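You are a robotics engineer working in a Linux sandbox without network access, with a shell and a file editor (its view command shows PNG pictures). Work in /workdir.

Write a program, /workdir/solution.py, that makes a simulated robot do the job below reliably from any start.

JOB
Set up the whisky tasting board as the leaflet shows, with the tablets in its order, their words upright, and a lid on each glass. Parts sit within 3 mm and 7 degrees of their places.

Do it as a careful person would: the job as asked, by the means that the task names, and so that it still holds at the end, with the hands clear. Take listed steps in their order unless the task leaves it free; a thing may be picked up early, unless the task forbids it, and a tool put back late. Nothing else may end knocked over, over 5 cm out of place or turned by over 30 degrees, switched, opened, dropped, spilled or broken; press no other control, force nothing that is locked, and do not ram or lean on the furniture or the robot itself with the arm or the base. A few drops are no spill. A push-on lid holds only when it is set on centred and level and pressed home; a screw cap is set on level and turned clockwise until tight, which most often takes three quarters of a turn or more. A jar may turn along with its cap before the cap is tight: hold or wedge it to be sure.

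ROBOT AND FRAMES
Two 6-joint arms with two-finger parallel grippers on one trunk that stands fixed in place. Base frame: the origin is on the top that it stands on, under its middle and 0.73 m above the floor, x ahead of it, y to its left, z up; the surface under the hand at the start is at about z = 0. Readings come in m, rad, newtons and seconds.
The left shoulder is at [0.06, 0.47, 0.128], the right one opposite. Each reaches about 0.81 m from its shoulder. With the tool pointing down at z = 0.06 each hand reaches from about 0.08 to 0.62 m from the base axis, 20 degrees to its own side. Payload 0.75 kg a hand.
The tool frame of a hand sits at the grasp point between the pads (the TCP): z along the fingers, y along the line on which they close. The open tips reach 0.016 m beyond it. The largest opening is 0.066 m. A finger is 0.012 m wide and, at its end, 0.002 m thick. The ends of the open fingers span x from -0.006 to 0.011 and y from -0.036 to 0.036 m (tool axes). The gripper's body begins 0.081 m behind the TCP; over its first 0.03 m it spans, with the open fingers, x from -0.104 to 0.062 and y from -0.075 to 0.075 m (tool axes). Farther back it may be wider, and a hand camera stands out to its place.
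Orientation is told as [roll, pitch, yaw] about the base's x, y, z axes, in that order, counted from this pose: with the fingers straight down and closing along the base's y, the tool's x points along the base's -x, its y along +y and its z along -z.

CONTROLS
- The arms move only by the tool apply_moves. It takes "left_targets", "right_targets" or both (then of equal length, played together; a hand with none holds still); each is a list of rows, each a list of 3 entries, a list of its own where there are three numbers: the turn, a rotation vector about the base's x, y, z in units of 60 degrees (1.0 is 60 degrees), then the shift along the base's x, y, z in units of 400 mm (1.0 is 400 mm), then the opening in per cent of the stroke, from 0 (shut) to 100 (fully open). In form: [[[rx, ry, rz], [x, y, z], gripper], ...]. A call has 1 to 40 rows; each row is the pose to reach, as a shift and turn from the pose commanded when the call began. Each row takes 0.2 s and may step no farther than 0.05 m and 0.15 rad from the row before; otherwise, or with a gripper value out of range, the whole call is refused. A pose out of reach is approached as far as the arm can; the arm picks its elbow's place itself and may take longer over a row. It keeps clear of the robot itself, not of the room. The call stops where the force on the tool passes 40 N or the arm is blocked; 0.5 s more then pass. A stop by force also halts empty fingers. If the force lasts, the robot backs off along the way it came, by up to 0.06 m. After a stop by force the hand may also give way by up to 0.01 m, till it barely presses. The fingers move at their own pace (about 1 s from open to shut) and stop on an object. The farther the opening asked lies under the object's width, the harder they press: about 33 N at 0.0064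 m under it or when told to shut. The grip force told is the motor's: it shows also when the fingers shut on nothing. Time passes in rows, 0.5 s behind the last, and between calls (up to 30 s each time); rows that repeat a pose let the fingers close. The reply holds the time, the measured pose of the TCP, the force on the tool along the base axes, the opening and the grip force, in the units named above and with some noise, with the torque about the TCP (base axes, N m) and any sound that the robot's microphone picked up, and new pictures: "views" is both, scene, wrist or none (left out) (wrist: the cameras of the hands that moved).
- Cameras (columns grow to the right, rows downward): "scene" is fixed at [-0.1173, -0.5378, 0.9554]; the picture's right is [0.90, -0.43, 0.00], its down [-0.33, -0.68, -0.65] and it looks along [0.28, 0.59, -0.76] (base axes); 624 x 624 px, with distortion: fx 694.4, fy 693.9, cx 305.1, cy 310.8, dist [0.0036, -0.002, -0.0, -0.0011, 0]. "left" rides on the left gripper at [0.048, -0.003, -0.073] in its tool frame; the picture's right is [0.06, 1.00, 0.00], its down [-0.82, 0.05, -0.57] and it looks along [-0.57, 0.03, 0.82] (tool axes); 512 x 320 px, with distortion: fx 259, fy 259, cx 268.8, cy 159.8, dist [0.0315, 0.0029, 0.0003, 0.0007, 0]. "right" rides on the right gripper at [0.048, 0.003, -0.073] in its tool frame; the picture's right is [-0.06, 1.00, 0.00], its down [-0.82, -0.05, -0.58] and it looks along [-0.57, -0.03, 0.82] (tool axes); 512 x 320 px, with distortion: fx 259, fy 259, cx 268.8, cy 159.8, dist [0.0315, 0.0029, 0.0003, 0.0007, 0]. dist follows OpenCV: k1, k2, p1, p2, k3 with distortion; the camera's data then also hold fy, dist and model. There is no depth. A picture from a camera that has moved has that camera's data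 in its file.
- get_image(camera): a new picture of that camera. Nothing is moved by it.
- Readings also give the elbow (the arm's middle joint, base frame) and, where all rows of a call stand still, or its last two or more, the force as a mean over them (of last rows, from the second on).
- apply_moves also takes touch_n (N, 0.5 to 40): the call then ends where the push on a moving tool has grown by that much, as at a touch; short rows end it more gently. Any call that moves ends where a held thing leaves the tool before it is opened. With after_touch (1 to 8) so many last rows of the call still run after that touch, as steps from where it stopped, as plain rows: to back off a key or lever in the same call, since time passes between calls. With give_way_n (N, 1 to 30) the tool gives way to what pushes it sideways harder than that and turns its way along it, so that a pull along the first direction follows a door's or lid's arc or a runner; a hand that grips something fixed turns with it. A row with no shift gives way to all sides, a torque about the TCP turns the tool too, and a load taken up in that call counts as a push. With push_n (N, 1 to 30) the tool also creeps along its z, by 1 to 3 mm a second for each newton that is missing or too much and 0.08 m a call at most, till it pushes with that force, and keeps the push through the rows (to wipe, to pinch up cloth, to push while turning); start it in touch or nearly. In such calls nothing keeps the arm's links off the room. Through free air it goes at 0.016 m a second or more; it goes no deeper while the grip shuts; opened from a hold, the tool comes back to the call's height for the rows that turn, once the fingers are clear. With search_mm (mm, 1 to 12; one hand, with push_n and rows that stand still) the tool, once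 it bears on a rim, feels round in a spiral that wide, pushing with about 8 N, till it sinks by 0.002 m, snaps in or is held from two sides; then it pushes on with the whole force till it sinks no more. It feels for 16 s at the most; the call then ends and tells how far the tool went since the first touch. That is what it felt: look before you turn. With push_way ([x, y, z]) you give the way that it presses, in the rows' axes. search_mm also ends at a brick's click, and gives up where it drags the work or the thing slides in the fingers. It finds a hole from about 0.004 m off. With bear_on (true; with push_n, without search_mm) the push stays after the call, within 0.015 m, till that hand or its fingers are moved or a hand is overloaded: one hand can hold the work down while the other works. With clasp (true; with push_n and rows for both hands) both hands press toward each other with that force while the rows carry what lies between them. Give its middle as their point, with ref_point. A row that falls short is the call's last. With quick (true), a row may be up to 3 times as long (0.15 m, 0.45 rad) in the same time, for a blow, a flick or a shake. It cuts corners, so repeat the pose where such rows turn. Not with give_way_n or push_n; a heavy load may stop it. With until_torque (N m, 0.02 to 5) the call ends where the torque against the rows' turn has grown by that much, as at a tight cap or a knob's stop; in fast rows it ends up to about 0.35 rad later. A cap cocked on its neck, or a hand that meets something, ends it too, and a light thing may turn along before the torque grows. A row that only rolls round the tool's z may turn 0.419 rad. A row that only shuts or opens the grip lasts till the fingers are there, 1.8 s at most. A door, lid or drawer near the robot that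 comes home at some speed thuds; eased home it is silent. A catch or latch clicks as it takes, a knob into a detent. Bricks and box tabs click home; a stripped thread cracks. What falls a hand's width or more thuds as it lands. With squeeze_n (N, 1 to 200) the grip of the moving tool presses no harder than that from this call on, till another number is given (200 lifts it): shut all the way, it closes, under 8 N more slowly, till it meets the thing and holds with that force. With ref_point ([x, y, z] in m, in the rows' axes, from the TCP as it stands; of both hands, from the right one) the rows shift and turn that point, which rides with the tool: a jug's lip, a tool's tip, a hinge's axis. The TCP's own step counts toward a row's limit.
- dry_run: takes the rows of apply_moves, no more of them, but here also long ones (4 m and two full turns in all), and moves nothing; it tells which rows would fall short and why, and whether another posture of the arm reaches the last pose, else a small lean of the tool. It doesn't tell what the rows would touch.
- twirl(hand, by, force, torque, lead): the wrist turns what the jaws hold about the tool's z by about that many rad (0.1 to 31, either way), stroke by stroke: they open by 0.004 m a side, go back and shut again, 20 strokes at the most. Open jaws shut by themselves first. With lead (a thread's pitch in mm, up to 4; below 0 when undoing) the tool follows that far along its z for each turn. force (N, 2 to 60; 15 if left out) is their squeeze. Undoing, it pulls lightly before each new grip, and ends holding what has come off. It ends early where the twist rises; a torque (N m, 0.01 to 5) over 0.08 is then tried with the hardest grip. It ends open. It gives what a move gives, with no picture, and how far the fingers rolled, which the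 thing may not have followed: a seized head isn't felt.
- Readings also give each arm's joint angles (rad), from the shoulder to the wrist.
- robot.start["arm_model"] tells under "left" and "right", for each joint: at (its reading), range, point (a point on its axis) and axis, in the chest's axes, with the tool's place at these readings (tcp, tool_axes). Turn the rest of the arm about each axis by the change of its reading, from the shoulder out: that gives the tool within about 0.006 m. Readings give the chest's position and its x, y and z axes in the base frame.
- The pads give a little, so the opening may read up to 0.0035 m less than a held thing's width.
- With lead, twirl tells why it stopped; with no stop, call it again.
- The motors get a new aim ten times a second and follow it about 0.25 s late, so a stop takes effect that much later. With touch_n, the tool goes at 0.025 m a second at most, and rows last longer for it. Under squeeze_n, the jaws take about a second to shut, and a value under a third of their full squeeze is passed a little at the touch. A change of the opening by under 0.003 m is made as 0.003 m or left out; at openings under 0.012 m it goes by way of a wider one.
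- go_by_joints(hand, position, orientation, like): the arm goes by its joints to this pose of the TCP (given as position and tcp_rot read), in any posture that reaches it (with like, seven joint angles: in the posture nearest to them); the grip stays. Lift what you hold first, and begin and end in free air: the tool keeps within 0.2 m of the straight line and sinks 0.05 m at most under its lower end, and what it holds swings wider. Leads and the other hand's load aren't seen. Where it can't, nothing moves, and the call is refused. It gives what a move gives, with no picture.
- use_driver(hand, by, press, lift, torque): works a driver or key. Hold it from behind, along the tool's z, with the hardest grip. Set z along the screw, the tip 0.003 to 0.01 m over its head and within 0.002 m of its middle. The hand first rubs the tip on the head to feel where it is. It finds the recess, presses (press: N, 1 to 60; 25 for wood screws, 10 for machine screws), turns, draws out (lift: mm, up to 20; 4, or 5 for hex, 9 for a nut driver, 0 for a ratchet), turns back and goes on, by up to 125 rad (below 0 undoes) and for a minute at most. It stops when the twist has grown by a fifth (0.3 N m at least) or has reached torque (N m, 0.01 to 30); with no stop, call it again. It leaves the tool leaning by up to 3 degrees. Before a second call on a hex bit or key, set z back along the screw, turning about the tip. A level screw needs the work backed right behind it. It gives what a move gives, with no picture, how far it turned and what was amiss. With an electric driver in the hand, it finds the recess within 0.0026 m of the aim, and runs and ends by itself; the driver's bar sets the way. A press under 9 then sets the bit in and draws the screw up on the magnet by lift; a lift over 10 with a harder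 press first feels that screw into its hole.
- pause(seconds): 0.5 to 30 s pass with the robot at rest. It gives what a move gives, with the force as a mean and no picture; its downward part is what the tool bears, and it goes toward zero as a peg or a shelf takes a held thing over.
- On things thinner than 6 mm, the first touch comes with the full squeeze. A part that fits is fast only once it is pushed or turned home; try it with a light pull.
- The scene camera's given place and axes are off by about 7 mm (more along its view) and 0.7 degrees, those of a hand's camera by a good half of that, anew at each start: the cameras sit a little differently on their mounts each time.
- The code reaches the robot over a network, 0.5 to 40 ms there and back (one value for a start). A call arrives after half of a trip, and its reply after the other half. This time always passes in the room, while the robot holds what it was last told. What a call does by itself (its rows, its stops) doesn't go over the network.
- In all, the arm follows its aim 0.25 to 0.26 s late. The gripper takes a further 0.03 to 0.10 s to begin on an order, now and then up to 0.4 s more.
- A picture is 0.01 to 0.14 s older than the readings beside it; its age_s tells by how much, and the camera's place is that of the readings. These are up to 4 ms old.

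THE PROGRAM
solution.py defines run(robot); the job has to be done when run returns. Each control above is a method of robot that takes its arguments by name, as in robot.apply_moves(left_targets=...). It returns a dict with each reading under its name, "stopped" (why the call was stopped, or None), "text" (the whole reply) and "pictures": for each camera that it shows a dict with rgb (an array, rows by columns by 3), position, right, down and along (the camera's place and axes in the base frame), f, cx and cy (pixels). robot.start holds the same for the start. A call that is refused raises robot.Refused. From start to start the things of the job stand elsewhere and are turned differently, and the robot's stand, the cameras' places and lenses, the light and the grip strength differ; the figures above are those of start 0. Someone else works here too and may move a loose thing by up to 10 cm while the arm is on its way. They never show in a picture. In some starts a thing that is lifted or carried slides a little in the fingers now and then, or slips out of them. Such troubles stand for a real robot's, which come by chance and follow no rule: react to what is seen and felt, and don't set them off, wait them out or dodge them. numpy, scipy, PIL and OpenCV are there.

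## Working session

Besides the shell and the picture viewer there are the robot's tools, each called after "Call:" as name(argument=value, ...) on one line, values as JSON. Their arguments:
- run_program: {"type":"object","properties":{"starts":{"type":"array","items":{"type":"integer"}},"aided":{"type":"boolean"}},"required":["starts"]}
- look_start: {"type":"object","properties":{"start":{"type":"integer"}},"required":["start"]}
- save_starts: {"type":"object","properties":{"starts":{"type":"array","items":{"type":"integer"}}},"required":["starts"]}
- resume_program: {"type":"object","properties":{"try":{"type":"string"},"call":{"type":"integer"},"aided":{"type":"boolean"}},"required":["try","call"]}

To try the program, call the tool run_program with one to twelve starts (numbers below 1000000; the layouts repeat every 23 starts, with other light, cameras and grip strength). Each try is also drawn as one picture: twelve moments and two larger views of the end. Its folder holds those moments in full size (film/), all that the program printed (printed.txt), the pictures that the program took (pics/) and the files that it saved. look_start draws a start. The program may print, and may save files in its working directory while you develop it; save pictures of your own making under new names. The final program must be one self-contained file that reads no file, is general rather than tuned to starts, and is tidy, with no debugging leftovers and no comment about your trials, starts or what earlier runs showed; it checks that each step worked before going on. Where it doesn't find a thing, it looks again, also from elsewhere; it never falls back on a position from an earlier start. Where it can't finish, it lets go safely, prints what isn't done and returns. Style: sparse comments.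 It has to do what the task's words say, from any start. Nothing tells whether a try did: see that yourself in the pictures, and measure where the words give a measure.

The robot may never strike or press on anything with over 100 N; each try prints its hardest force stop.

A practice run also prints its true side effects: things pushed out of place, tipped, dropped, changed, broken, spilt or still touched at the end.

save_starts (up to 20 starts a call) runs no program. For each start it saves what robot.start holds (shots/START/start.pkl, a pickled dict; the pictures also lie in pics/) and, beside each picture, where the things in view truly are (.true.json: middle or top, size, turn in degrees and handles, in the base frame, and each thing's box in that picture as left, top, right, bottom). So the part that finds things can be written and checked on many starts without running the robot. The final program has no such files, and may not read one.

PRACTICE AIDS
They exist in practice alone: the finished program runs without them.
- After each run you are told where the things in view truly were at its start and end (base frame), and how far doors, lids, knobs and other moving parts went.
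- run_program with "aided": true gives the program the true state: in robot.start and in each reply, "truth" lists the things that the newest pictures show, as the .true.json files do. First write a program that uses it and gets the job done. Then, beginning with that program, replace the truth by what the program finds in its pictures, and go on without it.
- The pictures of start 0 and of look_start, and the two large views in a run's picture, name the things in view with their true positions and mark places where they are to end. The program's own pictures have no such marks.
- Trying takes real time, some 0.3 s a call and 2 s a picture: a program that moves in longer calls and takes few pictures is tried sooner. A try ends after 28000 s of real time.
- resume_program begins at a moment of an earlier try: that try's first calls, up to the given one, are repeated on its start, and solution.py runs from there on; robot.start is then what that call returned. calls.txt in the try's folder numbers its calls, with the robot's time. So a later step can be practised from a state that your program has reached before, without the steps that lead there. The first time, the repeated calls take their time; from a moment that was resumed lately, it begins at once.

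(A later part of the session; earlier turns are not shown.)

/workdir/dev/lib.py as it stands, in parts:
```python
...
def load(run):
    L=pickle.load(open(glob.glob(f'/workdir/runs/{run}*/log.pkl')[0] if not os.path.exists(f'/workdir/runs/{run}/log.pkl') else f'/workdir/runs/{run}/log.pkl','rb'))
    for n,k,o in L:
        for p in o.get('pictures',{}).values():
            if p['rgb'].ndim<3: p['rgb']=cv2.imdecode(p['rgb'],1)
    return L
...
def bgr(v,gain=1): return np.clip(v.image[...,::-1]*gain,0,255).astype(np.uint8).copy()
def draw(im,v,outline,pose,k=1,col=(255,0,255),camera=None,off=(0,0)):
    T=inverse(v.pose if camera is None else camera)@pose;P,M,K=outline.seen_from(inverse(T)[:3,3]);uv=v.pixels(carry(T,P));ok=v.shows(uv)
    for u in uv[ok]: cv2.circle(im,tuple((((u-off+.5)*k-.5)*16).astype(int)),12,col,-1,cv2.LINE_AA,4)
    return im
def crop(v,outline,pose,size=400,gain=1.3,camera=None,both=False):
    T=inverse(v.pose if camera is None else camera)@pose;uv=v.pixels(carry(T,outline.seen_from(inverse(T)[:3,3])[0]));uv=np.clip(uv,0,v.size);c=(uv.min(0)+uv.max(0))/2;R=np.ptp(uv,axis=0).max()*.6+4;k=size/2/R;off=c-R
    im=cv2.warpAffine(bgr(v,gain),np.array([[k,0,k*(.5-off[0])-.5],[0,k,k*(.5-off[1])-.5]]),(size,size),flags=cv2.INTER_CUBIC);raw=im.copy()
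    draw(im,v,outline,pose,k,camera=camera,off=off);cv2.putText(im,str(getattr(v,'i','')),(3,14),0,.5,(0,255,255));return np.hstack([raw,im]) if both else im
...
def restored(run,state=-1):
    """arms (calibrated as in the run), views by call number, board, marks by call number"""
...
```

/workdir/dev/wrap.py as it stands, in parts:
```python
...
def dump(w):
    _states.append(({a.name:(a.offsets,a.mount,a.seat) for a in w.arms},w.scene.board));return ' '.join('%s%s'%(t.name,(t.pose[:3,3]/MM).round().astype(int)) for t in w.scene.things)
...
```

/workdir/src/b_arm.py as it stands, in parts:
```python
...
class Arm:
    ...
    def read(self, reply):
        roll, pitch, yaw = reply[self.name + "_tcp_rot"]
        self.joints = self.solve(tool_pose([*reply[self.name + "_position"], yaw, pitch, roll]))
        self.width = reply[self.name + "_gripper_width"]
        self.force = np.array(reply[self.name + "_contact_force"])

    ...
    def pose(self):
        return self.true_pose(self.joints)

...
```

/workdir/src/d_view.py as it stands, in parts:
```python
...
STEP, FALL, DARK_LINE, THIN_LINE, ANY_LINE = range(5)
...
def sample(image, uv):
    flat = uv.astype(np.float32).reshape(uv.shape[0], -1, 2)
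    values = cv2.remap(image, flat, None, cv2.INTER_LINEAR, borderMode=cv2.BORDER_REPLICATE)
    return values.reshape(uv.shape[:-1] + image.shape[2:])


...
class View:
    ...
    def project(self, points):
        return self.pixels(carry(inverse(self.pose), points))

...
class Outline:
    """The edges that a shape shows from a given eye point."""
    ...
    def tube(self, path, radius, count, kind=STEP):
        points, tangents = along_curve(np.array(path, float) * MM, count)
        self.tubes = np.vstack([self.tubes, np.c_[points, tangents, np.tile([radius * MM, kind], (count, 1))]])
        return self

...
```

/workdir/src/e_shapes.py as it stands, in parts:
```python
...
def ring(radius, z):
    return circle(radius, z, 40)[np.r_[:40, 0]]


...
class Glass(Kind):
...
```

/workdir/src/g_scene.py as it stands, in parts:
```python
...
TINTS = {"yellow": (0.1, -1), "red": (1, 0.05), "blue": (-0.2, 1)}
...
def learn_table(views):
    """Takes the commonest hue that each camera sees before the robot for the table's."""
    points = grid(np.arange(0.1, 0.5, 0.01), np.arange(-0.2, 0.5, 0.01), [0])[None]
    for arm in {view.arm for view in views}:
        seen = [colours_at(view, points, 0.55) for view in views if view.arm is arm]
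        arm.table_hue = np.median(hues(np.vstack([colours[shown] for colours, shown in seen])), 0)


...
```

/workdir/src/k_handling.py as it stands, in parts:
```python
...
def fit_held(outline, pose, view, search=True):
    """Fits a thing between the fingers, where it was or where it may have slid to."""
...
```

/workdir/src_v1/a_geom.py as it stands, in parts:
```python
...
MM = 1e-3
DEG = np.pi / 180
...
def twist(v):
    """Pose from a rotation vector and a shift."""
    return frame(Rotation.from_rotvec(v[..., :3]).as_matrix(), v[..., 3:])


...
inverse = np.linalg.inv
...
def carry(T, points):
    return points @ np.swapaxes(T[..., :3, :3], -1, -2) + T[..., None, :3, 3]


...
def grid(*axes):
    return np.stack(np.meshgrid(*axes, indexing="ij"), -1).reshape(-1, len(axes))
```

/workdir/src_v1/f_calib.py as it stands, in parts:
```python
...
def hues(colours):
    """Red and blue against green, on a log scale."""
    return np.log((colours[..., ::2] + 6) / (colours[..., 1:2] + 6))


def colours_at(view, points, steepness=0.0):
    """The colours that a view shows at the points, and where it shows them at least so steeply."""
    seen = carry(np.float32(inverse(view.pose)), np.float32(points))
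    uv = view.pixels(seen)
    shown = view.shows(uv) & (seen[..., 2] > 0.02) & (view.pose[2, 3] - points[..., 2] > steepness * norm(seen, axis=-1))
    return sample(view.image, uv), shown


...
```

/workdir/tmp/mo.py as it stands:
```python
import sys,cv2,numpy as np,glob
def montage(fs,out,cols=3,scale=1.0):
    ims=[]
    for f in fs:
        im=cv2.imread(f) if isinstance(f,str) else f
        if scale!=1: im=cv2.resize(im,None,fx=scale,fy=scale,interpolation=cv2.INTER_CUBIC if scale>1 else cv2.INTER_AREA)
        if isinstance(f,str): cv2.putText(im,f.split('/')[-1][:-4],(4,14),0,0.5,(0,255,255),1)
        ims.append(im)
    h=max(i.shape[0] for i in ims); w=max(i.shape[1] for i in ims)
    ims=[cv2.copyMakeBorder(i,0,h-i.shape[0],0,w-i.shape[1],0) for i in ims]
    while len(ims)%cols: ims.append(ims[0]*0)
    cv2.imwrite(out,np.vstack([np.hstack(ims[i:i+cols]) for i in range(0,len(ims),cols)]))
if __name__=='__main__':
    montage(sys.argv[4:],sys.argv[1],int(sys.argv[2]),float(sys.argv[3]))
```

View /workdir/runs/014_start50/film.png

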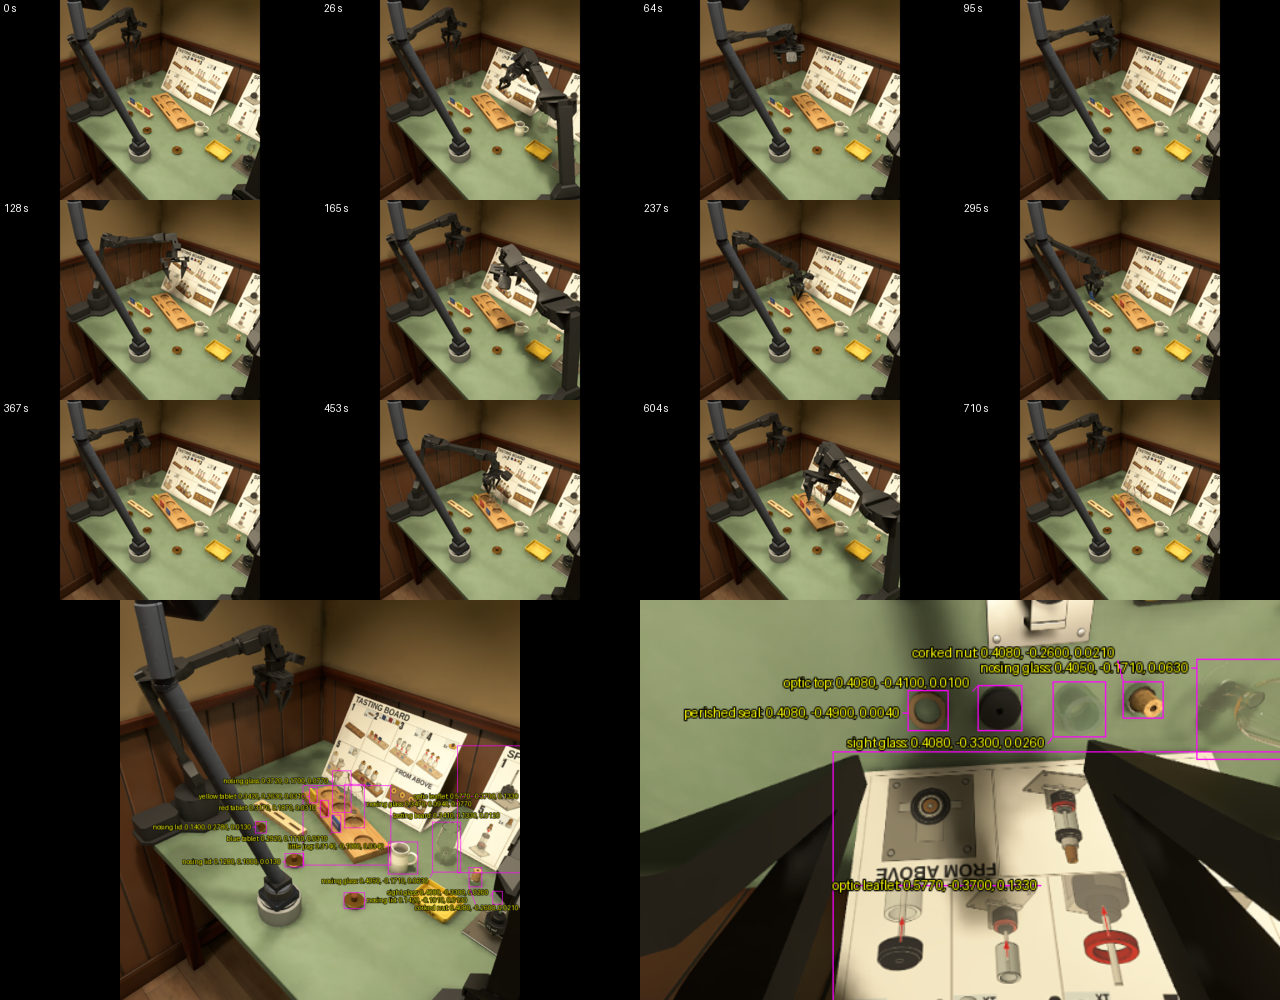

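```bash
cd /workdir && awk '($1>=264 && $1<=310)' runs/014_start50/notes.txt | grep -v "slid?" | cut -c1-130; python3 dev/show.py 014_start50 266 270 283 288 307 332 -s 1.0 -c 3
```

```text
264 in hand glass 0.90 100 [-0.1  0.1  0.   0.2 -0.2  0. ] 55.30 
266 in hand glass 0.86 100 [ 0.   0.  -0.  -0.1  0.1 -0. ] 55.30 
266 board [0.87, 0.88] 40 [ 0.  -0.   0.   0.4  0.5 -0.2] 
268   step 3.00 [-0.2 -0.3  0.2  0.9 -0.9 19.4] [ 0.8 -0.6  1.3] 0.00
269   step 2.40 [ 0.1  0.1  0.2  0.2 -0.1 15.5] [-1.8  1.9 -0.3] 0.00
270 in hand glass 0.90 100 [-0.1  0.  -0.   0.  -0.3 -0. ] 55.30 
270 board [0.89, 0.89] 28 [ 0.  -0.   0.   0.4  0.6  0.1] 
271   step 2.00 [-0.1  0.2  0.2 -0.1 -0.4 14.7] [ 1.  -0.1  2. ] 1.50
272   step 2.00 [-0.1  0.2  0.2 -0.4 -0.7 13.1] [ 0.5 -1.   1.3] 0.00
273   step 0.00 [ 0.1  0.3  0.2 -1.3  0.6 11.6] [ 1.  -1.   2.3] 0.00
274   step 0.00 [ 0.2  0.4  0.2 -1.7  0.8 11.2] [-2.6  1.7 -0.2] 0.00
275   step 0.00 [-0.1  0.1  0.3  0.4 -0.4 10.5] [ 0.4 -0.5  1. ] 0.00
276   step 2.00 [-0.3 -0.1  0.2  1.1 -1.2 10.4] [ 1.6 -0.8  1.5] 1.90
277   step 0.00 [-0.1  0.2  0.3  0.  -0.2 10.3] [-0.6  1.3 -0.3] 1.80
278   step 2.00 [ 0.1  0.2  0.3 -0.   0.5  9.9] [-0.7 -0.2  0.8] 3.40
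279   step 2.00 [-0.5 -0.2  0.1  0.8 -3.2  8.7] [ 1.9 -4.7  7.2] 0.00
280   step 2.00 [-0.5 -0.1 -0.4  0.1 -3.2  8.4] [ 1.1 -5.1  8.9] 1.70
281   step 2.00 [-0.5 -0.1 -0.4 -0.1 -3.3  8.2] [ 1.1 -4.5  9.6] 3.50
283 in hand glass 0.92 92 [ 1.8 -0.4  0.   0.7  2.1  0.7] 55.30 
283 DOWN 8.20 3.50 [ 1.3 -0.1 -0.2 -0.3  0.8  9.5] [ 0.4 -3.1  2.6]
285 in hand glass 0.91 93 [-0.4 -0.2 -0.   0.1 -0.5  0. ] 55.10 
285 board [0.9, 0.9] 34 [ 0.  -0.   0.1  0.3  0.5 -0.1] 
287   step 3.00 [-0.   0.4 -0.2 -0.4  0.1 18. ] [ 2.7 -3.3 -1.1] 0.00
288 in hand glass 0.94 92 [-0.  -0.   0.   0.1 -0.   0. ] 55.10 
288 board [0.88, 0.88] 26 [ 0.  -0.   0.  -0.1  0.  -0.1] 
289   step 2.00 [-0.   0.3 -0.1  0.2  0.5 17.9] [ 2.7 -2.7  0.5] 2.00
290   step 2.00 [-0.1  0.1 -0.1  0.9 -0.1 17.1] [ 2.7 -2.4  0.7] 3.20
291   step 2.00 [-0.1  0.2 -0.1  0.2  0.5 15.4] [ 3.  -2.6  1. ] 0.00
292   step 2.00 [-0.2  0.1 -0.1 -0.  -0.4 14.5] [ 3.  -2.   0.4] 0.00
293   step 2.00 [-0.4 -0.  -0.1  0.6 -1.1 13.4] [ 1.9 -2.   0.7] 0.00
294   step 0.00 [-0.3 -0.  -0.1 -0.2 -0.5 12.4] [ 0.5 -0.4  0.1] 0.00
295   step 2.00 [-0.3 -0.  -0.1 -0.2 -0.5 12.4] [ 0.9 -1.2  1. ] 2.00
296   step 2.00 [-0.4 -0.1 -0.1  0.6 -1.  11.7] [ 1.6 -0.5  1.6] 3.30
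297   step 0.00 [-0.3 -0.   0.   0.1  0.3 10. ] [-1.   0.6 -0.1] 0.00
298   step 2.00 [-0.5 -0.   0.   0.2 -0.3  9.8] [ 3.4 -3.   3.8] 1.80
299   step 2.00 [-0.9 -0.2  0.   0.6 -1.9  8.4] [ 3.  -5.4  8.6] 0.00
300   step 2.00 [-0.7 -0.1 -0.1  0.4  0.2  6.4] [ 4.3 -4.5  5.8] 0.00
301   step 2.00 [-1.  -0.2 -0.1  0.6 -1.   5.1] [ 3.6 -5.5  8.1] 0.00
302   step 2.00 [-1.1 -0.4 -0.1  0.8 -1.   3.7] [ 4.5 -6.5  8.8] 0.00
303   step 2.00 [-1.  -0.2 -0.2  0.7  0.3  2.7] [-0.6 -1.4  5.7] 0.00
304   step 2.00 [-1.  -0.2 -0.2  0.7  0.3  2.7] [-1.  -0.3  6.9] 2.00
305   step 2.00 [-1.  -0.2 -0.2  0.7  0.3  2.7] [ 1.1 -2.5  7.1] 4.00
307 in hand glass 0.81 68 [ 1.7 -0.2 -0.1  0.9  0.2  7. ] 51.80 
307 DOWN 2.66 4.00 [ 0.9 -0.2 -0.3  0.3  2.   9.6] [-0.2  0.4 -0.1]
309 in hand glass 0.79 68 [ 0.2  0.1 -0.  -0.1  0.4 -0.1] 51.80 
309 board [0.85, 0.86] 40 [ 0.  -0.   0.1  0.1  0.5 -0.1] 
```

View /workdir/tmp/a.png

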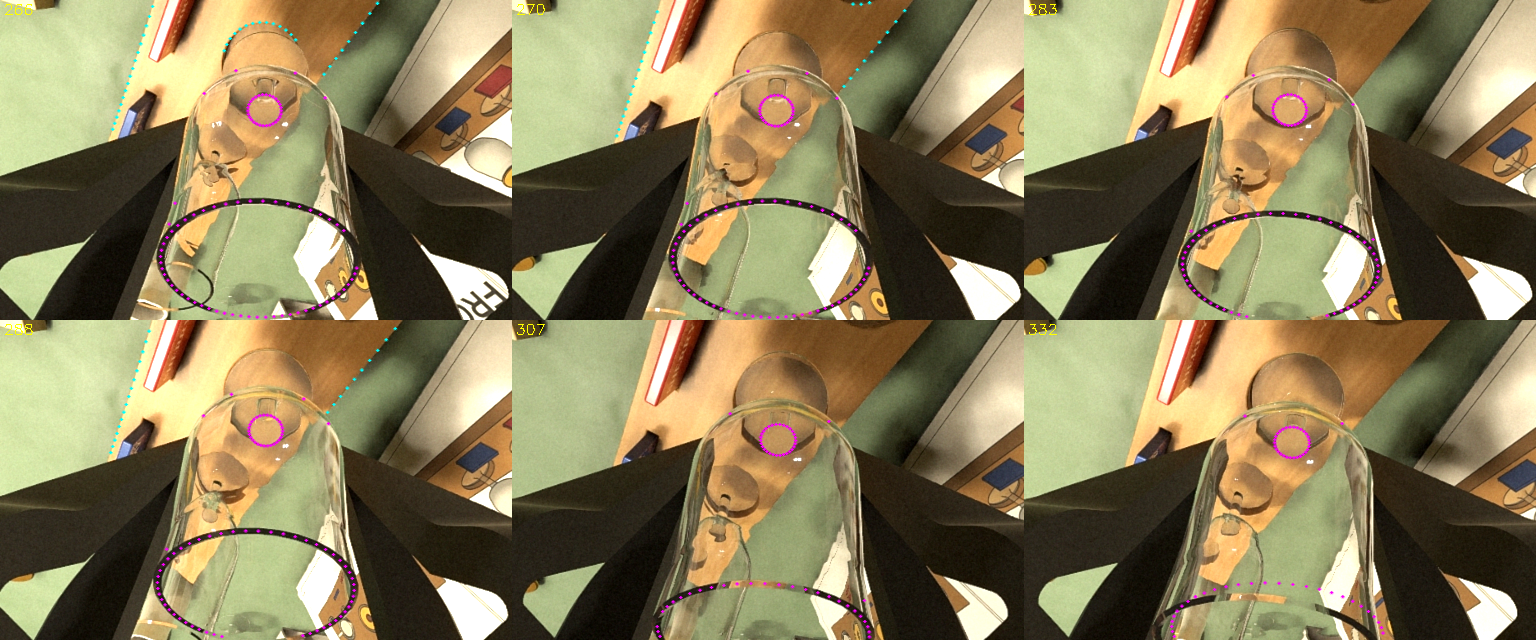

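```bash
cd /workdir && cat > tmp/f1.py <<'E'
exec(open('dev/lib.py').read())
import re
foot=Outline().tube(ring(26,2),0,40,THIN_LINE)
ims=[]
for run in ('014_start50','014_start48','014_start51','013_start9'):
    A,V,B,K=restored(run)
    calls=[int(l.split()[0]) for l in open(f'runs/{run}/notes.txt') if ' in hand glass' in l]
    pick={'014_start50':[264,266,270,307]}.get(run,[calls[0],calls[1],calls[-4],calls[-3]])
    for i in pick:
        ims.append(crop(V[i],foot,K[i][0],220,1.1,both=True))
montage(ims,'tmp/a.png',4)
E
python3 tmp/f1.py
```

```text
(no output)
```

View /workdir/tmp/a.png

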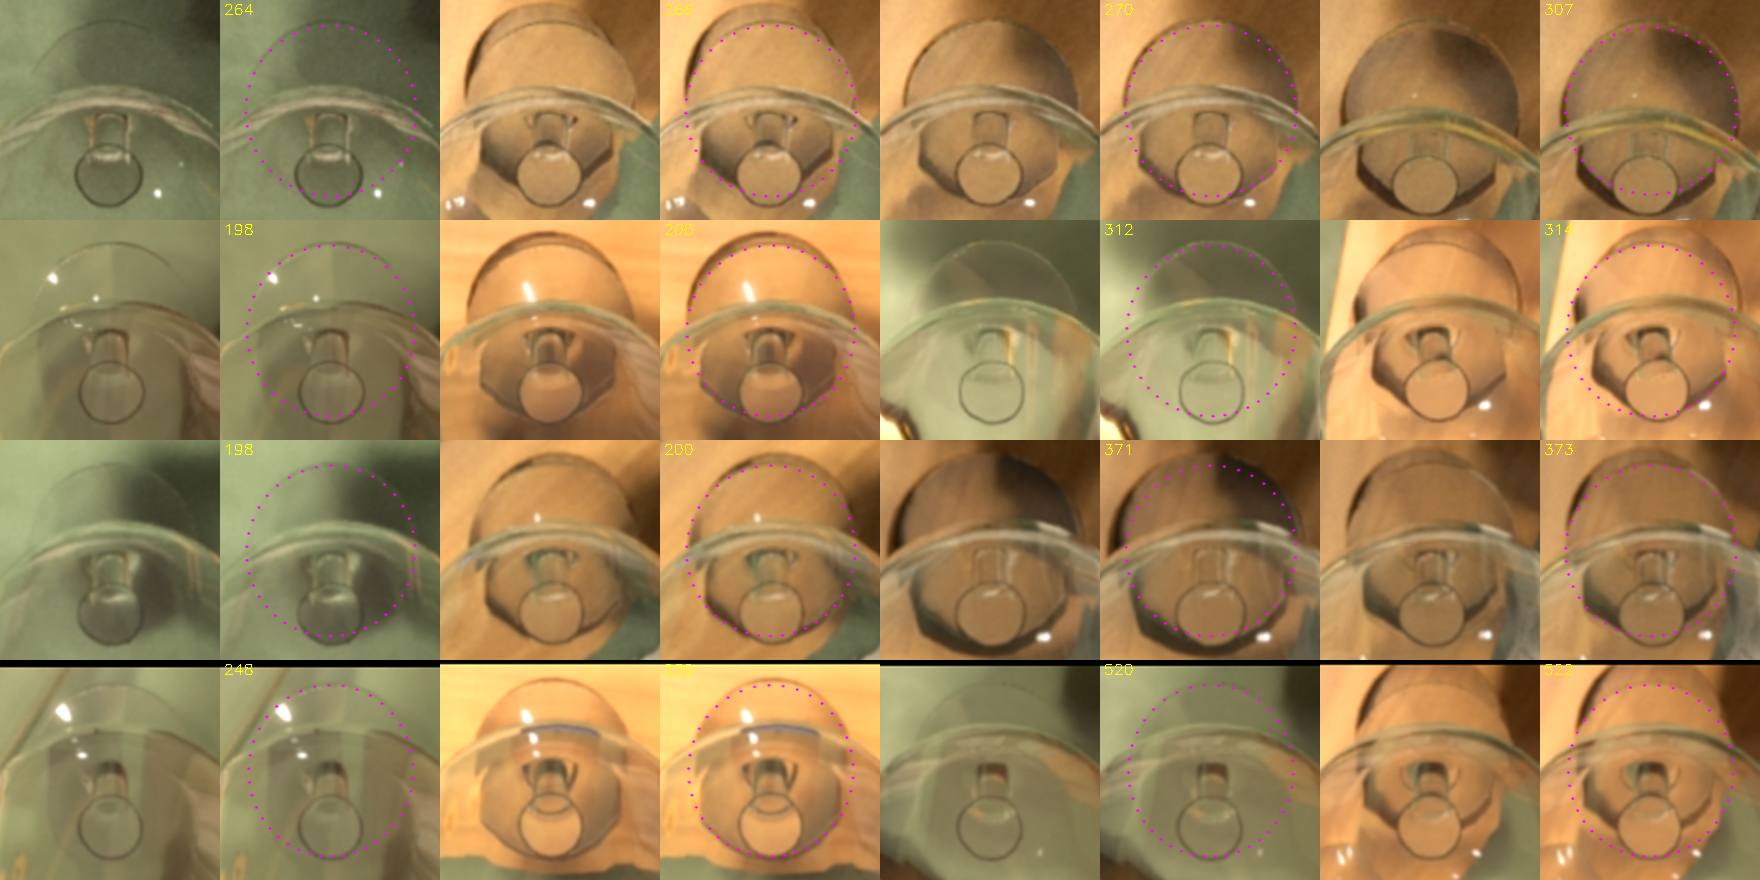

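```bash
cd /workdir && cat > tmp/f2.py <<'E'
exec(open('dev/lib.py').read())
note=lambda*a:0
def delta(A,B): return 0
def foot_offset(v,pose):
    eye=(inverse(pose)@v.pose)[:3,3];a0=np.arctan2(eye[1],eye[0]);a=a0+np.linspace(-62,62,60)*DEG
    G=grid(np.arange(-3,3.01,.2),np.arange(-3,3.01,.2))
    g=v.image.mean(-1);g=np.log(g+15)
    def at(r):
        P=np.zeros((len(G),len(a),3));P[...,0]=r*np.cos(a)+G[:,:1]*np.cos(a0)-G[:,1:]*np.sin(a0);P[...,1]=r*np.sin(a)+G[:,:1]*np.sin(a0)+G[:,1:]*np.cos(a0);P[...,2]=2
        return sample(g,v.project(carry(pose,P*MM)))
    r=26.0;d=at(r-.9)+at(r+.9)-2*at(r);s=np.sqrt(np.clip(abs(d),0,.1)).mean(1)
    return G[s.argmax()],s.max()/np.median(s)
R=[]
for run in sorted(glob.glob('runs/01[34]_*')):
    run=run[5:];A,V,B,K=restored(run);N=open(f'runs/{run}/notes.txt').read().splitlines();first=False
    for l in N:
        if ' gripped' in l: first=True
        if ' in hand glass' in l and first:
            first=False;i=int(l.split()[0]);v=V[i]
            f=fit_held(Glass.in_hand,K[i][0],v,False)
            b=[x for x in N if ' bias ' in x and int(x.split()[0])<i][-1]
            bv=np.array(list(map(float,b.split('[')[1].split(']')[0].split())));bias=twist(bv*np.repeat([DEG,MM],3))
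            o1,q1=foot_offset(v,f.pose);o2,q2=foot_offset(v,f.pose@bias)
            R.append(np.r_[o1,o2,q1]);print(run,i,v.arm.name,'%.2f'%f.support,o1,o2,'%.2f'%q1)
R=np.array(R);R=R[R[:,4]>1.25];print(len(R),R.mean(0),R.std(0))
E
python3 tmp/f2.py
```

```text
013_start18 166 left 0.88 [ 0.6 -0.4] [1.6 0. ] 1.79
013_start18 239 left 0.76 [ 1.6 -0.2] [1.2 0.2] 1.65
013_start18 279 left 0.71 [2.6 0.4] [2.8 0.6] 1.29
013_start18 323 left 0.84 [1.2 0.4] [2. 1.] 1.68
013_start18 357 left 0.87 [ 0.4 -0.4] [1.2 0.4] 1.87
013_start3 228 left 0.68 [ 0.  -1.4] [-0.2  0. ] 1.65
013_start3 268 left 0.63 [ 2.6 -0.4] [ 3.  -0.6] 1.64
013_start3 306 left 0.83 [3.  0.4] [3.  1.4] 1.59
013_start3 385 left 0.89 [ 2.8 -0.4] [3. 1.] 1.61
013_start3 421 left 0.75 [-0.2 -2. ] [-0.8 -2.6] 1.30
013_start9 248 left 0.71 [ 0.4 -0.6] [ 0.6 -0.6] 1.54
013_start9 282 right 0.50 [2.2 2.4] [2.  2.6] 1.26
013_start9 407 right 0.61 [2.  2.4] [2.6 2.8] 1.23
013_start9 445 left 0.68 [ 0.  -0.6] [ 0.  -0.6] 1.49
013_start9 483 left 0.45 [3. 1.] [ 0.6 -2.4] 1.15
013_start9 520 left 0.81 [ 0.4 -0.8] [ 0.2 -0.6] 1.67
014_start48 198 left 0.77 [ 0.8 -0.2] [1.  0.2] 1.75
014_start48 237 left 0.90 [-0.2 -0.6] [ 0.8 -0.2] 1.65
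014_start48 283 right 0.88 [ 0.6 -0.2] [1.  0.2] 1.66
014_start48 312 left 0.84 [ 0.6 -1. ] [ 1.2 -0.4] 1.77
014_start50 222 left 0.95 [ 0.8 -0.8] [ 0.8 -0.4] 1.69
014_start50 264 left 0.91 [ 1.  -0.4] [ 1.8 -0.4] 1.65
014_start51 198 left 0.79 [ 0.2 -0.4] [ 0.6 -0.2] 1.71
014_start51 234 left 0.85 [0.4 2.6] [-0.2  2. ] 1.17
014_start51 263 left 0.93 [ 0.8 -1.2] [-0.2 -3. ] 1.17
014_start51 309 right 0.75 [ 1.4 -0.4] [1.6 0.8] 1.53
014_start51 339 left 0.85 [ 0.4 -1. ] [ 1.  -0.8] 1.64
014_start52 210 left 0.84 [ 0.2 -1.2] [ 0.2 -1. ] 1.54
014_start52 247 left 0.87 [ 3. -1.] [ 3.  -0.2] 1.63
014_start52 284 right 0.84 [ 0.4 -0.2] [0.8 0. ] 1.78
014_start52 315 left 0.92 [ 0.2 -0.4] [ 0.2 -0.6] 1.53
014_start53 201 left 0.77 [ 1.  -0.2] [0.8 0.6] 1.69
014_start53 234 left 0.97 [ 0.2 -1.2] [ 0.4 -0.6] 1.71
014_start53 270 left 0.86 [ 2.  -0.4] [ 2.  -0.2] 1.74
014_start54 195 left 0.91 [ 0.6 -0.2] [0.6 0. ] 1.72
014_start54 230 left 0.94 [ 0.6 -0.4] [0.4 0. ] 1.79
014_start54 266 right 0.57 [1.4 2. ] [3.  2.2] 1.26
014_start54 300 left 0.91 [ 0.2 -1. ] [ 1.4 -0.2] 1.73
34 [ 0.97 -0.38  1.24  0.03  1.62] [0.94 0.81 1.01 0.91 0.15]
```

```bash
cd /workdir && cat > tmp/f1.py <<'E'
exec(open('dev/lib.py').read())
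note=lambda*a:0
foot=Outline().tube(ring(26.5,2),0,40,THIN_LINE).tube(ring(7.9,43.7),0,14)
ims=[];full=[]
for run,i in (('013_start3',268),('014_start52',247),('014_start53',270),('013_start9',282),('014_start54',266),('014_start51',263)):
    A,V,B,K=restored(run)
    f=fit_held(Glass.in_hand,K[i][0],V[i],False)
    ims.append(np.hstack([crop(V[i],foot,f.pose,256,1.3,both=True)]))
    full.append(draw(bgr(V[i],1.2),V[i],Glass.in_hand,f.pose))
montage([np.vstack([a,b]) for a,b in zip(ims,full)],'tmp/a.png',3)
E
python3 tmp/f1.py
```

```text
(no output)
```

View /workdir/tmp/a.png

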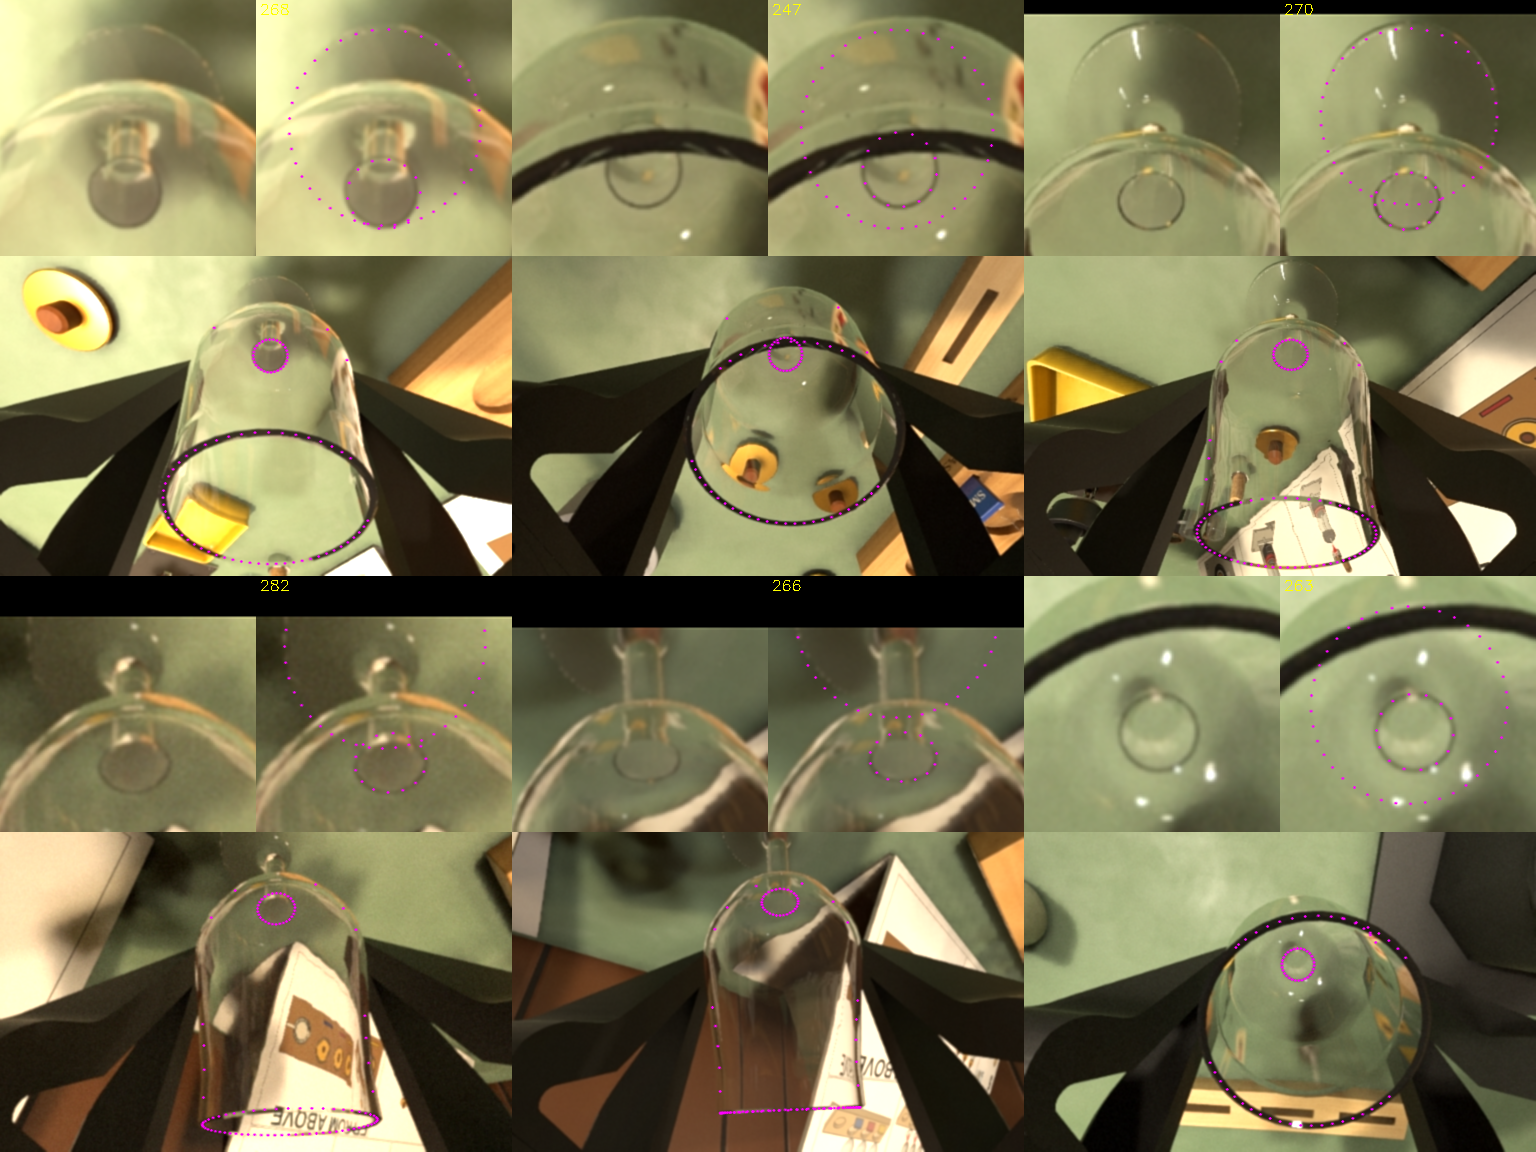

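```bash
cd /workdir && for r in runs/014_*; do echo $r $(grep -m1 STATE $r/notes.txt | sed 's/  */ /g'); done; head -c 1500 runs/014_start50/calls.txt; grep -n "^19[2-6]\b" runs/014_start50/calls.txt | cut -c1-300; python3 - <<'E'
import pickle
L=pickle.load(open('/workdir/runs/014_start50/log.pkl','rb'))
for i in (193,194,195): print({k:v for k,v in L[i][2].items() if k!='pictures' and 'right' not in k})
E
```

```text
runs/014_start48 68 STATE red tablet[264 199 6] yellow tablet[265 269 -3] blue tablet[264 339 6] glass[455 460 0] glass[ 352 -115 0] glass[341 485 0] lid[148 -78 1] lid[184 208 1] lid[260 496 1] jug[232 69 2]
runs/014_start50 69 STATE red tablet[210 201 5] blue tablet[210 341 4] yellow tablet[210 271 5] glass[275 447 0] glass[409 444 0] glass[ 403 -170 1] lid[125 101 -1] lid[ 140 -100 0] lid[137 279 0] jug[309 -97 2]
runs/014_start51 69 STATE red tablet[268 247 5] yellow tablet[268 317 6] blue tablet[269 387 5] glass[301 130 0] glass[ 430 -123 0] glass[121 336 -2] lid[350 -71 -1] lid[300 16 -2] lid[468 -13 0] jug[120 111 1]
runs/014_start52 70 STATE blue tablet[207 342 5] yellow tablet[208 271 5] red tablet[209 202 5] glass[ 386 -146 1] glass[ 92 231 -1] glass[408 440 1] lid[193 100 0] lid[231 -45 0] lid[101 106 -1] jug[ 146 -153 2]
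runs/014_start53 68 STATE red tablet[209 248 5] yellow tablet[210 318 5] blue tablet[209 388 5] glass[360 -17 1] glass[323 460 0] glass[484 444 1] lid[254 -4 0] lid[207 126 -1] lid[ 424 -145 1] jug[137 37 1]
runs/014_start54 67 STATE red tablet[268 247 5] yellow tablet[269 317 5] blue tablet[270 387 5] glass[313 481 0] glass[398 526 0] glass[517 -36 1] lid[330 -17 0] lid[128 220 0] lid[ 421 -157 0] jug[285 87 1]
1 3.8 s apply_moves
2 4.6 s apply_moves
3 8.3 s apply_moves
4 9.0 s apply_moves
5 13.4 s apply_moves
6 14.1 s apply_moves
7 17.9 s apply_moves
8 18.6 s apply_moves
9 21.6 s apply_moves
10 22.4 s apply_moves
11 25.7 s apply_moves
12 26.4 s apply_moves
13 34.0 s apply_moves
14 34.7 s apply_moves
15 38.7 s apply_moves
16 39.4 s apply_moves
17 44.3 s apply_moves
18 47.1 s apply_moves
19 47.8 s apply_moves
20 51.1 s apply_moves
21 51.9 s apply_moves
22 55.8 s apply_moves
23 56.5 s apply_moves
24 60.1 s apply_moves
25 60.8 s apply_moves
26 64.0 s apply_moves
27 64.7 s apply_moves
28 67.8 s apply_moves
29 68.5 s apply_moves
30 72.9 s apply_moves
31 73.6 s apply_moves
32 76.6 s apply_moves
33 77.3 s apply_moves
34 81.6 s apply_moves
35 82.4 s apply_moves
36 90.1 s apply_moves
37 90.8 s apply_moves
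38 94.6 s apply_moves
39 95.3 s apply_moves
40 100.7 s apply_moves
41 101.5 s apply_moves
42 105.8 s apply_moves
43 106.5 s apply_moves
44 110.7 s apply_moves
45 111.4 s apply_moves
46 114.2 s apply_moves
47 114.9 s apply_moves
48 119.0 s apply_moves
49 119.7 s apply_moves
50 128.3 s apply_moves
51 130.3 s apply_moves
52 131.1 s apply_moves
53 134.4 s apply_moves
54 135.1 s apply_moves
55 140.6 s apply_moves
56 144.8 s apply_moves
57 145.5 s apply_moves
58 148.0 s apply_moves
59 148.7 s apply_moves
60 151.9 s apply_moves
61 152.6 s apply_moves
62 158.6 s apply_moves
63 159.3 s apply_moves
64 165.2 s apply_moves
65 165.9 s apply_moves
66 173.1 s apply_moves
67 173.9 s apply_moves
68 181.7 s 192:192 331.7 s apply_moves
193:193 332.9 s apply_moves
194:194 335.2 s apply_moves
195:195 336.3 s apply_moves
196:196 339.1 s apply_moves
{'stopped': None, 'time_s': 332.9, 'left_position': [0.2821, 0.4445, 0.0817], 'left_tcp_rot': [0.019, -0.012, -0.566], 'left_contact_force': [0.7, 0.4, 6.1], 'left_mean force': [0.54, 0.52, 4.61], 'left_moment': [0.02, 0.28, -0.02], 'left_gripper_width': 0.0556, 'left_grip_force': 11.3, 'left_joint angles': [0.126, -0.328, 0.0, 2.423, -0.016, 1.028, -0.433], 'left_elbow': [0.02, 0.4751, 0.4311], "left joints allow a turn about the tool's z of": [2.618, -3.491], 'chest position': [-0.0, -0.0001, 0.1282], 'chest axes': [[1.0, 0.0, 0.0], [0.0, 1.0, 0.0001], [0.0, -0.0001, 1.0]]}
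{'stopped': 'stopped in row 7 (left hand): the held thing left the tool; the commanded pose is now the measured one', 'time_s': 335.2, 'left_position': [0.282, 0.4442, 0.1168], 'left_tcp_rot': [0.03, -0.028, -0.557], 'left_contact_force': [1.3, 0.3, -0.1], 'left_moment': [-0.04, 0.05, -0.04], 'left_gripper_width': 0.0477, 'left_grip_force': 11.2, 'left_joint angles': [0.129, -0.401, 0.0, 2.353, -0.016, 1.155, -0.421], 'left_elbow': [-0.0019, 0.4781, 0.4271], "left joints allow a turn about the tool's z of": [2.618, -3.491], 'chest position': [-0.0, -0.0001, 0.1282], 'chest axes': [[1.0, 0.0, 0.0], [0.0, 1.0, 0.0], [0.0, 0.0, 1.0]], 'stopped in row 7 (left hand)': 'the held thing left the tool; the commanded pose is now the measured one'}
{'stopped': None, 'time_s': 336.3, 'left_position': [0.282, 0.4442, 0.1168], 'left_tcp_rot': [0.03, -0.028, -0.555], 'left_contact_force': [0.4, 0.9, -0.9], 'left_mean force': [-0.19, 0.58, -0.25], 'left_moment': [-0.02, 0.04, -0.01], 'left_gripper_width': 0.0657, 'left_grip_force': 0.0, 'left_joint angles': [0.131, -0.401, 0.0, 2.353, -0.017, 1.155, -0.419], 'left_elbow': [-0.0019, 0.4781, 0.4271], "left joints allow a turn about the tool's z of": [2.618, -3.491], 'chest position': [-0.0, -0.0001, 0.1282], 'chest axes': [[1.0, 0.0, 0.0], [0.0, 1.0, 0.0], [0.0, 0.0, 1.0]]}
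```

```bash
cd /workdir && awk '($1>=68 && $1<=90) || ($1>=148 && $1<=165)' runs/014_start48/notes.txt | grep -v "  step" | cut -c1-150; python3 dev/show.py 014_start48 71 82 85 87 157 160 -s 1.0 -c 3
```

```text
68 fingers left 1.00 96
68 fingers right 1.00 99
68 misfits 25 [1.58 2.51 2.85]
68 order ('yellow', 'red', 'blue') 0.88 [ 0.28 -0.57  0.71 -0.09  0.09  0.3 ]
68 tablet? red [264. 199.] 0.7365466 0.98
68 tablet? yellow [267. 271.] 0.5094911 0.77
68 tablet? blue [264. 337.] 0.6392839 0.96
68 found? glass [453. 460.] 0.58 0.81
68 found? glass [ 354. -116.] 0.57 0.74
68 found? glass [342. 487.] 0.56 0.69
68 found? lid [147. -77.] 0.59 0.80
68 found? lid [183. 208.] 0.56 0.77
68 found? lid [258. 496.] 0.56 0.90
68 found? jug [231.  70.] 0.50 0.84
68 obstacle [ 172.8 -377.6] [34.88 67.08] 0.04
68 obstacle [ 166.5 -396.5] [33. 15.] 0.07
68 obstacle [ 166.5 -396.5] [33. 15.] 0.11
68 obstacle [ 330.  -243.5] [111.  84.] 0.04
68 obstacle [ 325.5 -233. ] [69. 90.] 0.07
68 obstacle [ 328.5 -230. ] [72. 39.] 0.11
68 obstacle [ 316.06 -492.97] [50.29 27.87] 0.04
68 obstacle [ 349.5 -377. ] [102.  93.] 0.04
68 obstacle [ 343.5 -366.5] [75. 63.] 0.07
68 obstacle [ 340.5 -354.5] [51. 39.] 0.11
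68 obstacle [ 462.  -270.5] [21. 18.] 0.04
68 obstacle [ 459.  -264.5] [ 9. 12.] 0.07
68 STATE red tablet[264 199   6] yellow tablet[265 269  -3] blue tablet[264 339   6] glass[455 460   0] glass[ 352 -115    0] glass[341 485   0] lid[1
68 MOVE yellow tablet left 3.39 pitch -10.00 -9.92 from [264.71 268.52  -3.36] to [413.52  24.44   9.  ] True
71 refit yellow tablet [0.92, 0.9] 48 [ 0.   0.  -0.6 -0.   0.7  0.4] 
82 refit yellow tablet [0.82, 0.94] 48 [ 0.   0.1 -0.1 -0.1  0.1  4.8] 
82 bias [0. 0. 0. 0. 0. 0.] in tool [-0.5  0.5  0.5 -1.2 -0.1 -4.8]
83 gripped 43.20 17.60 [-0.8 -0.8 -0.1  0.5  1.   0.3]
85 in hand yellow tablet 1.00 46 [-0.5 -6.5  0.3  2.9  0.7  2.3] 43.20 
87 in hand yellow tablet 0.97 47 [-0.3  1.5 -0.4 -0.7  0.1 -1.8] 43.20 
87 board [1.0, 1.0] 90 [ 0.  -0.   0.1  0.4  0.3  0.4] 
148 refit red tablet [1.0, 1.0] 48 [-0.   0.  -0.3 -0.2  0.1  0.1] 
148 board [1.0, 1.0] 87 [-0.  -0.  -0.   0.   0.2  0.3] 
148 PLACED red tablet [ 0.3  0.1 -0.2  0.2 -0.5 -1. ]
148 MOVE blue tablet left 0.80 pitch -0.00 -0.01 from [264.47 339.36   5.88] to [439.41 182.33   9.  ] True
150 refit blue tablet [1.0, 1.0] 48 [ 0.   0.  -0.1  0.5 -0.2 -0.8] 
157 refit blue tablet [1.0, 1.0] 42 [-0.1  0.   0.1  0.1 -0.   0.8] 
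157 bias [0. 0. 0. 0. 0. 0.] in tool [-0.3  0.7  0.1  0.3  0.1 -1.1]
158 gripped 43.20 18.10 [-0.3 -0.7  0.2  0.1  0.4 -1.1]
160   slid? 0.74 52 1.00 52 [-0.4 -2.6 -0.2  0.8 -0.1 -1.8]
160 in hand blue tablet 1.00 52 [-0.1  0.6  0.2  0.2  0.4 -5.9] 43.20 
162 in hand blue tablet 0.98 52 [-0.   0.  -0.  -0.2  0.   0.4] 43.20 
162 board [1.0, 1.0] 85 [ 0.  -0.  -0.   0.1  0.3  0.4] 
```

View /workdir/tmp/a.png

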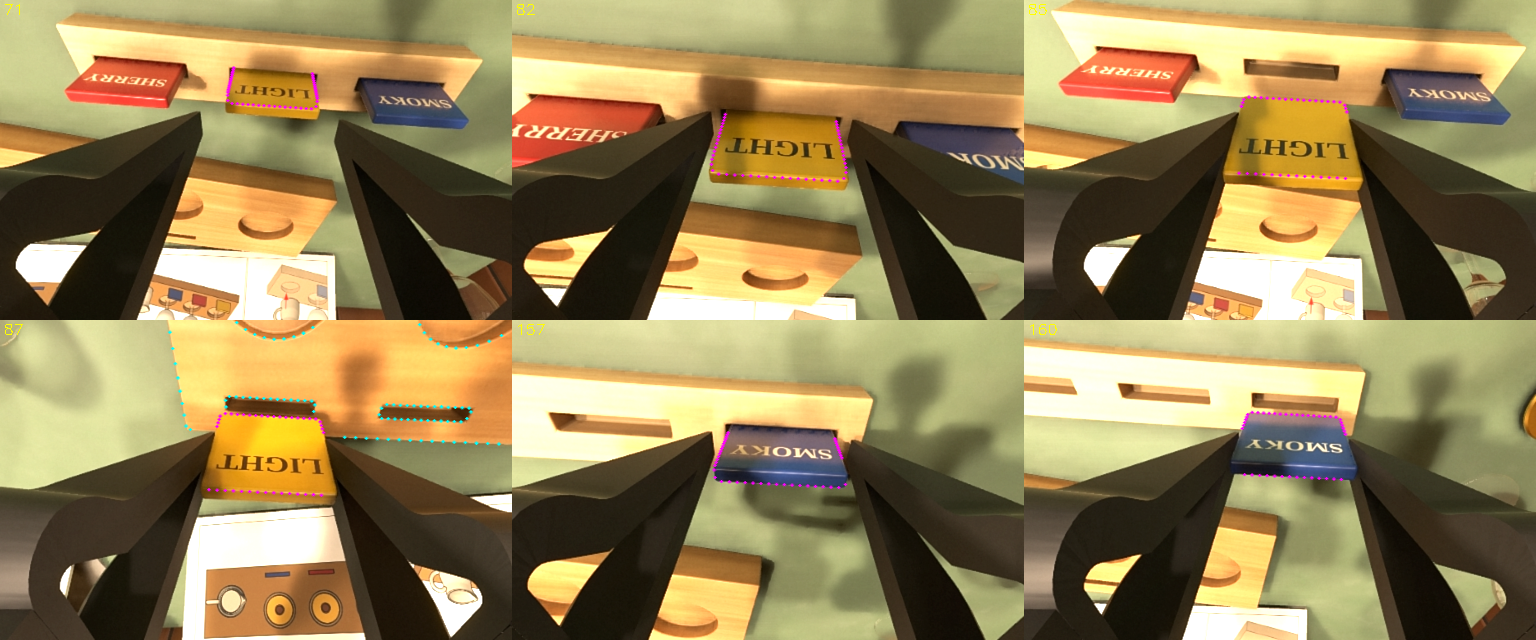

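```bash
cd /workdir && cat > tmp/t1.py <<'E'
exec(open('dev/lib.py').read())
note=lambda*a:0
D=[]
for run in sorted(glob.glob('runs/01[34]_*')):
    run=run[5:];A,V,B,K=restored(run);N=open(f'runs/{run}/notes.txt').read().splitlines()
    learn_table([v for i,v in V.items() if i<68])
    for l in N:
        w=l.split()
        if ' tablet' in l and w[1] in('in','refit') and int(w[0]) in V and int(w[0]) in K:
            v=V[int(w[0])];v.maps={};D.append((run,int(w[0]),w[1],w[w.index('tablet')-1],v,K[int(w[0])][0],A['left'].table_hue,B))
pickle.dump(D,open('tmp/tabs.pkl','wb')) if 0 else None
for run in sorted({d[0] for d in D}):
    out=[run[4:],'table',[d[6] for d in D if d[0]==run][0]]
    for t in TINTS:
        H=[]
        for d in D:
            if d[0]==run and d[3]==t:
                P=carry(d[5],grid(np.arange(-18,19,2),[-3,3],[17,19,21,39,41])*MM);c,ok=colours_at(d[4],P[None],-1);H.append(np.median(hues(c[ok]),0))
        out+=[t,np.min(H,0),np.max(H,0)]
    H=[]
    for d in D:
        if d[0]==run:
            P=carry(d[7],grid(np.arange(-160,160,5),[-22,-18,-52,50],[24])*MM);c,ok=colours_at(d[4],P[None],.5)
            if ok.sum()>50: H.append(hues(c[ok]))
    out+=['wood',*np.percentile(np.vstack(H),[8,50,92],axis=0)]
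    with np.printoptions(precision=1): print(*out)
E
python3 tmp/t1.py
```

```text
start18 table [ 0.  -0.3] yellow [ 0.4 -1.8] [ 0.4 -1.2] red [ 0.6 -0.6] [ 0.9 -0.4] blue [-0.1 -0. ] [0.2 0.1] wood [ 0.3 -0.8] [ 0.4 -0.6] [ 0.5 -0.5]
start3 table [ 0.  -0.3] yellow [ 0.3 -1.5] [ 0.4 -1. ] red [ 0.6 -0.5] [ 0.9 -0.4] blue [-0.1 -0.1] [0.2 0.1] wood [ 0.1 -1. ] [ 0.3 -0.6] [ 0.5 -0.5]
start9 table [-0.  -0.3] yellow [ 0.3 -1.5] [ 0.4 -1.1] red [ 0.7 -0.6] [ 0.9 -0.4] blue [-0.2 -0.1] [0.2 0.2] wood [ 0.2 -0.8] [ 0.4 -0.6] [ 0.5 -0.5]
start48 table [ 0.  -0.3] yellow [ 0.3 -1.7] [ 0.4 -1.3] red [ 0.7 -0.6] [ 1.1 -0.4] blue [-0.1 -0. ] [0.2 0.2] wood [ 0.3 -0.7] [ 0.4 -0.6] [ 0.5 -0.5]
start50 table [-0.1 -0.3] yellow [ 0.2 -1.5] [ 0.3 -1. ] red [ 0.6 -0.5] [ 0.9 -0.3] blue [-0.2 -0. ] [0.2 0.1] wood [ 0.2 -0.9] [ 0.3 -0.6] [ 0.4 -0.5]
start51 table [-0.1 -0.3] yellow [ 0.2 -1.5] [ 0.3 -1. ] red [ 0.6 -0.5] [ 0.9 -0.3] blue [-0.3 -0. ] [0.1 0.3] wood [ 0.3 -0.8] [ 0.3 -0.6] [ 0.4 -0.6]
start52 table [ 0.  -0.3] yellow [ 0.3 -1.5] [ 0.4 -1. ] red [ 0.6 -0.6] [ 0.9 -0.4] blue [-0.1 -0.1] [0.2 0.1] wood [ 0.3 -0.9] [ 0.4 -0.6] [ 0.5 -0.5]
start53 table [-0.  -0.4] yellow [ 0.3 -1.7] [ 0.3 -1.1] red [ 0.7 -0.6] [ 1.  -0.4] blue [-0.3 -0. ] [0.2 0.3] wood [ 0.3 -0.9] [ 0.4 -0.7] [ 0.5 -0.6]
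start54 table [ 0.  -0.4] yellow [ 0.3 -1.6] [ 0.4 -1.2] red [ 0.8 -0.6] [ 1.  -0.4] blue [-0.2  0.1] [0.2 0.2] wood [ 0.3 -0.8] [ 0.4 -0.6] [ 0.5 -0.4]
```

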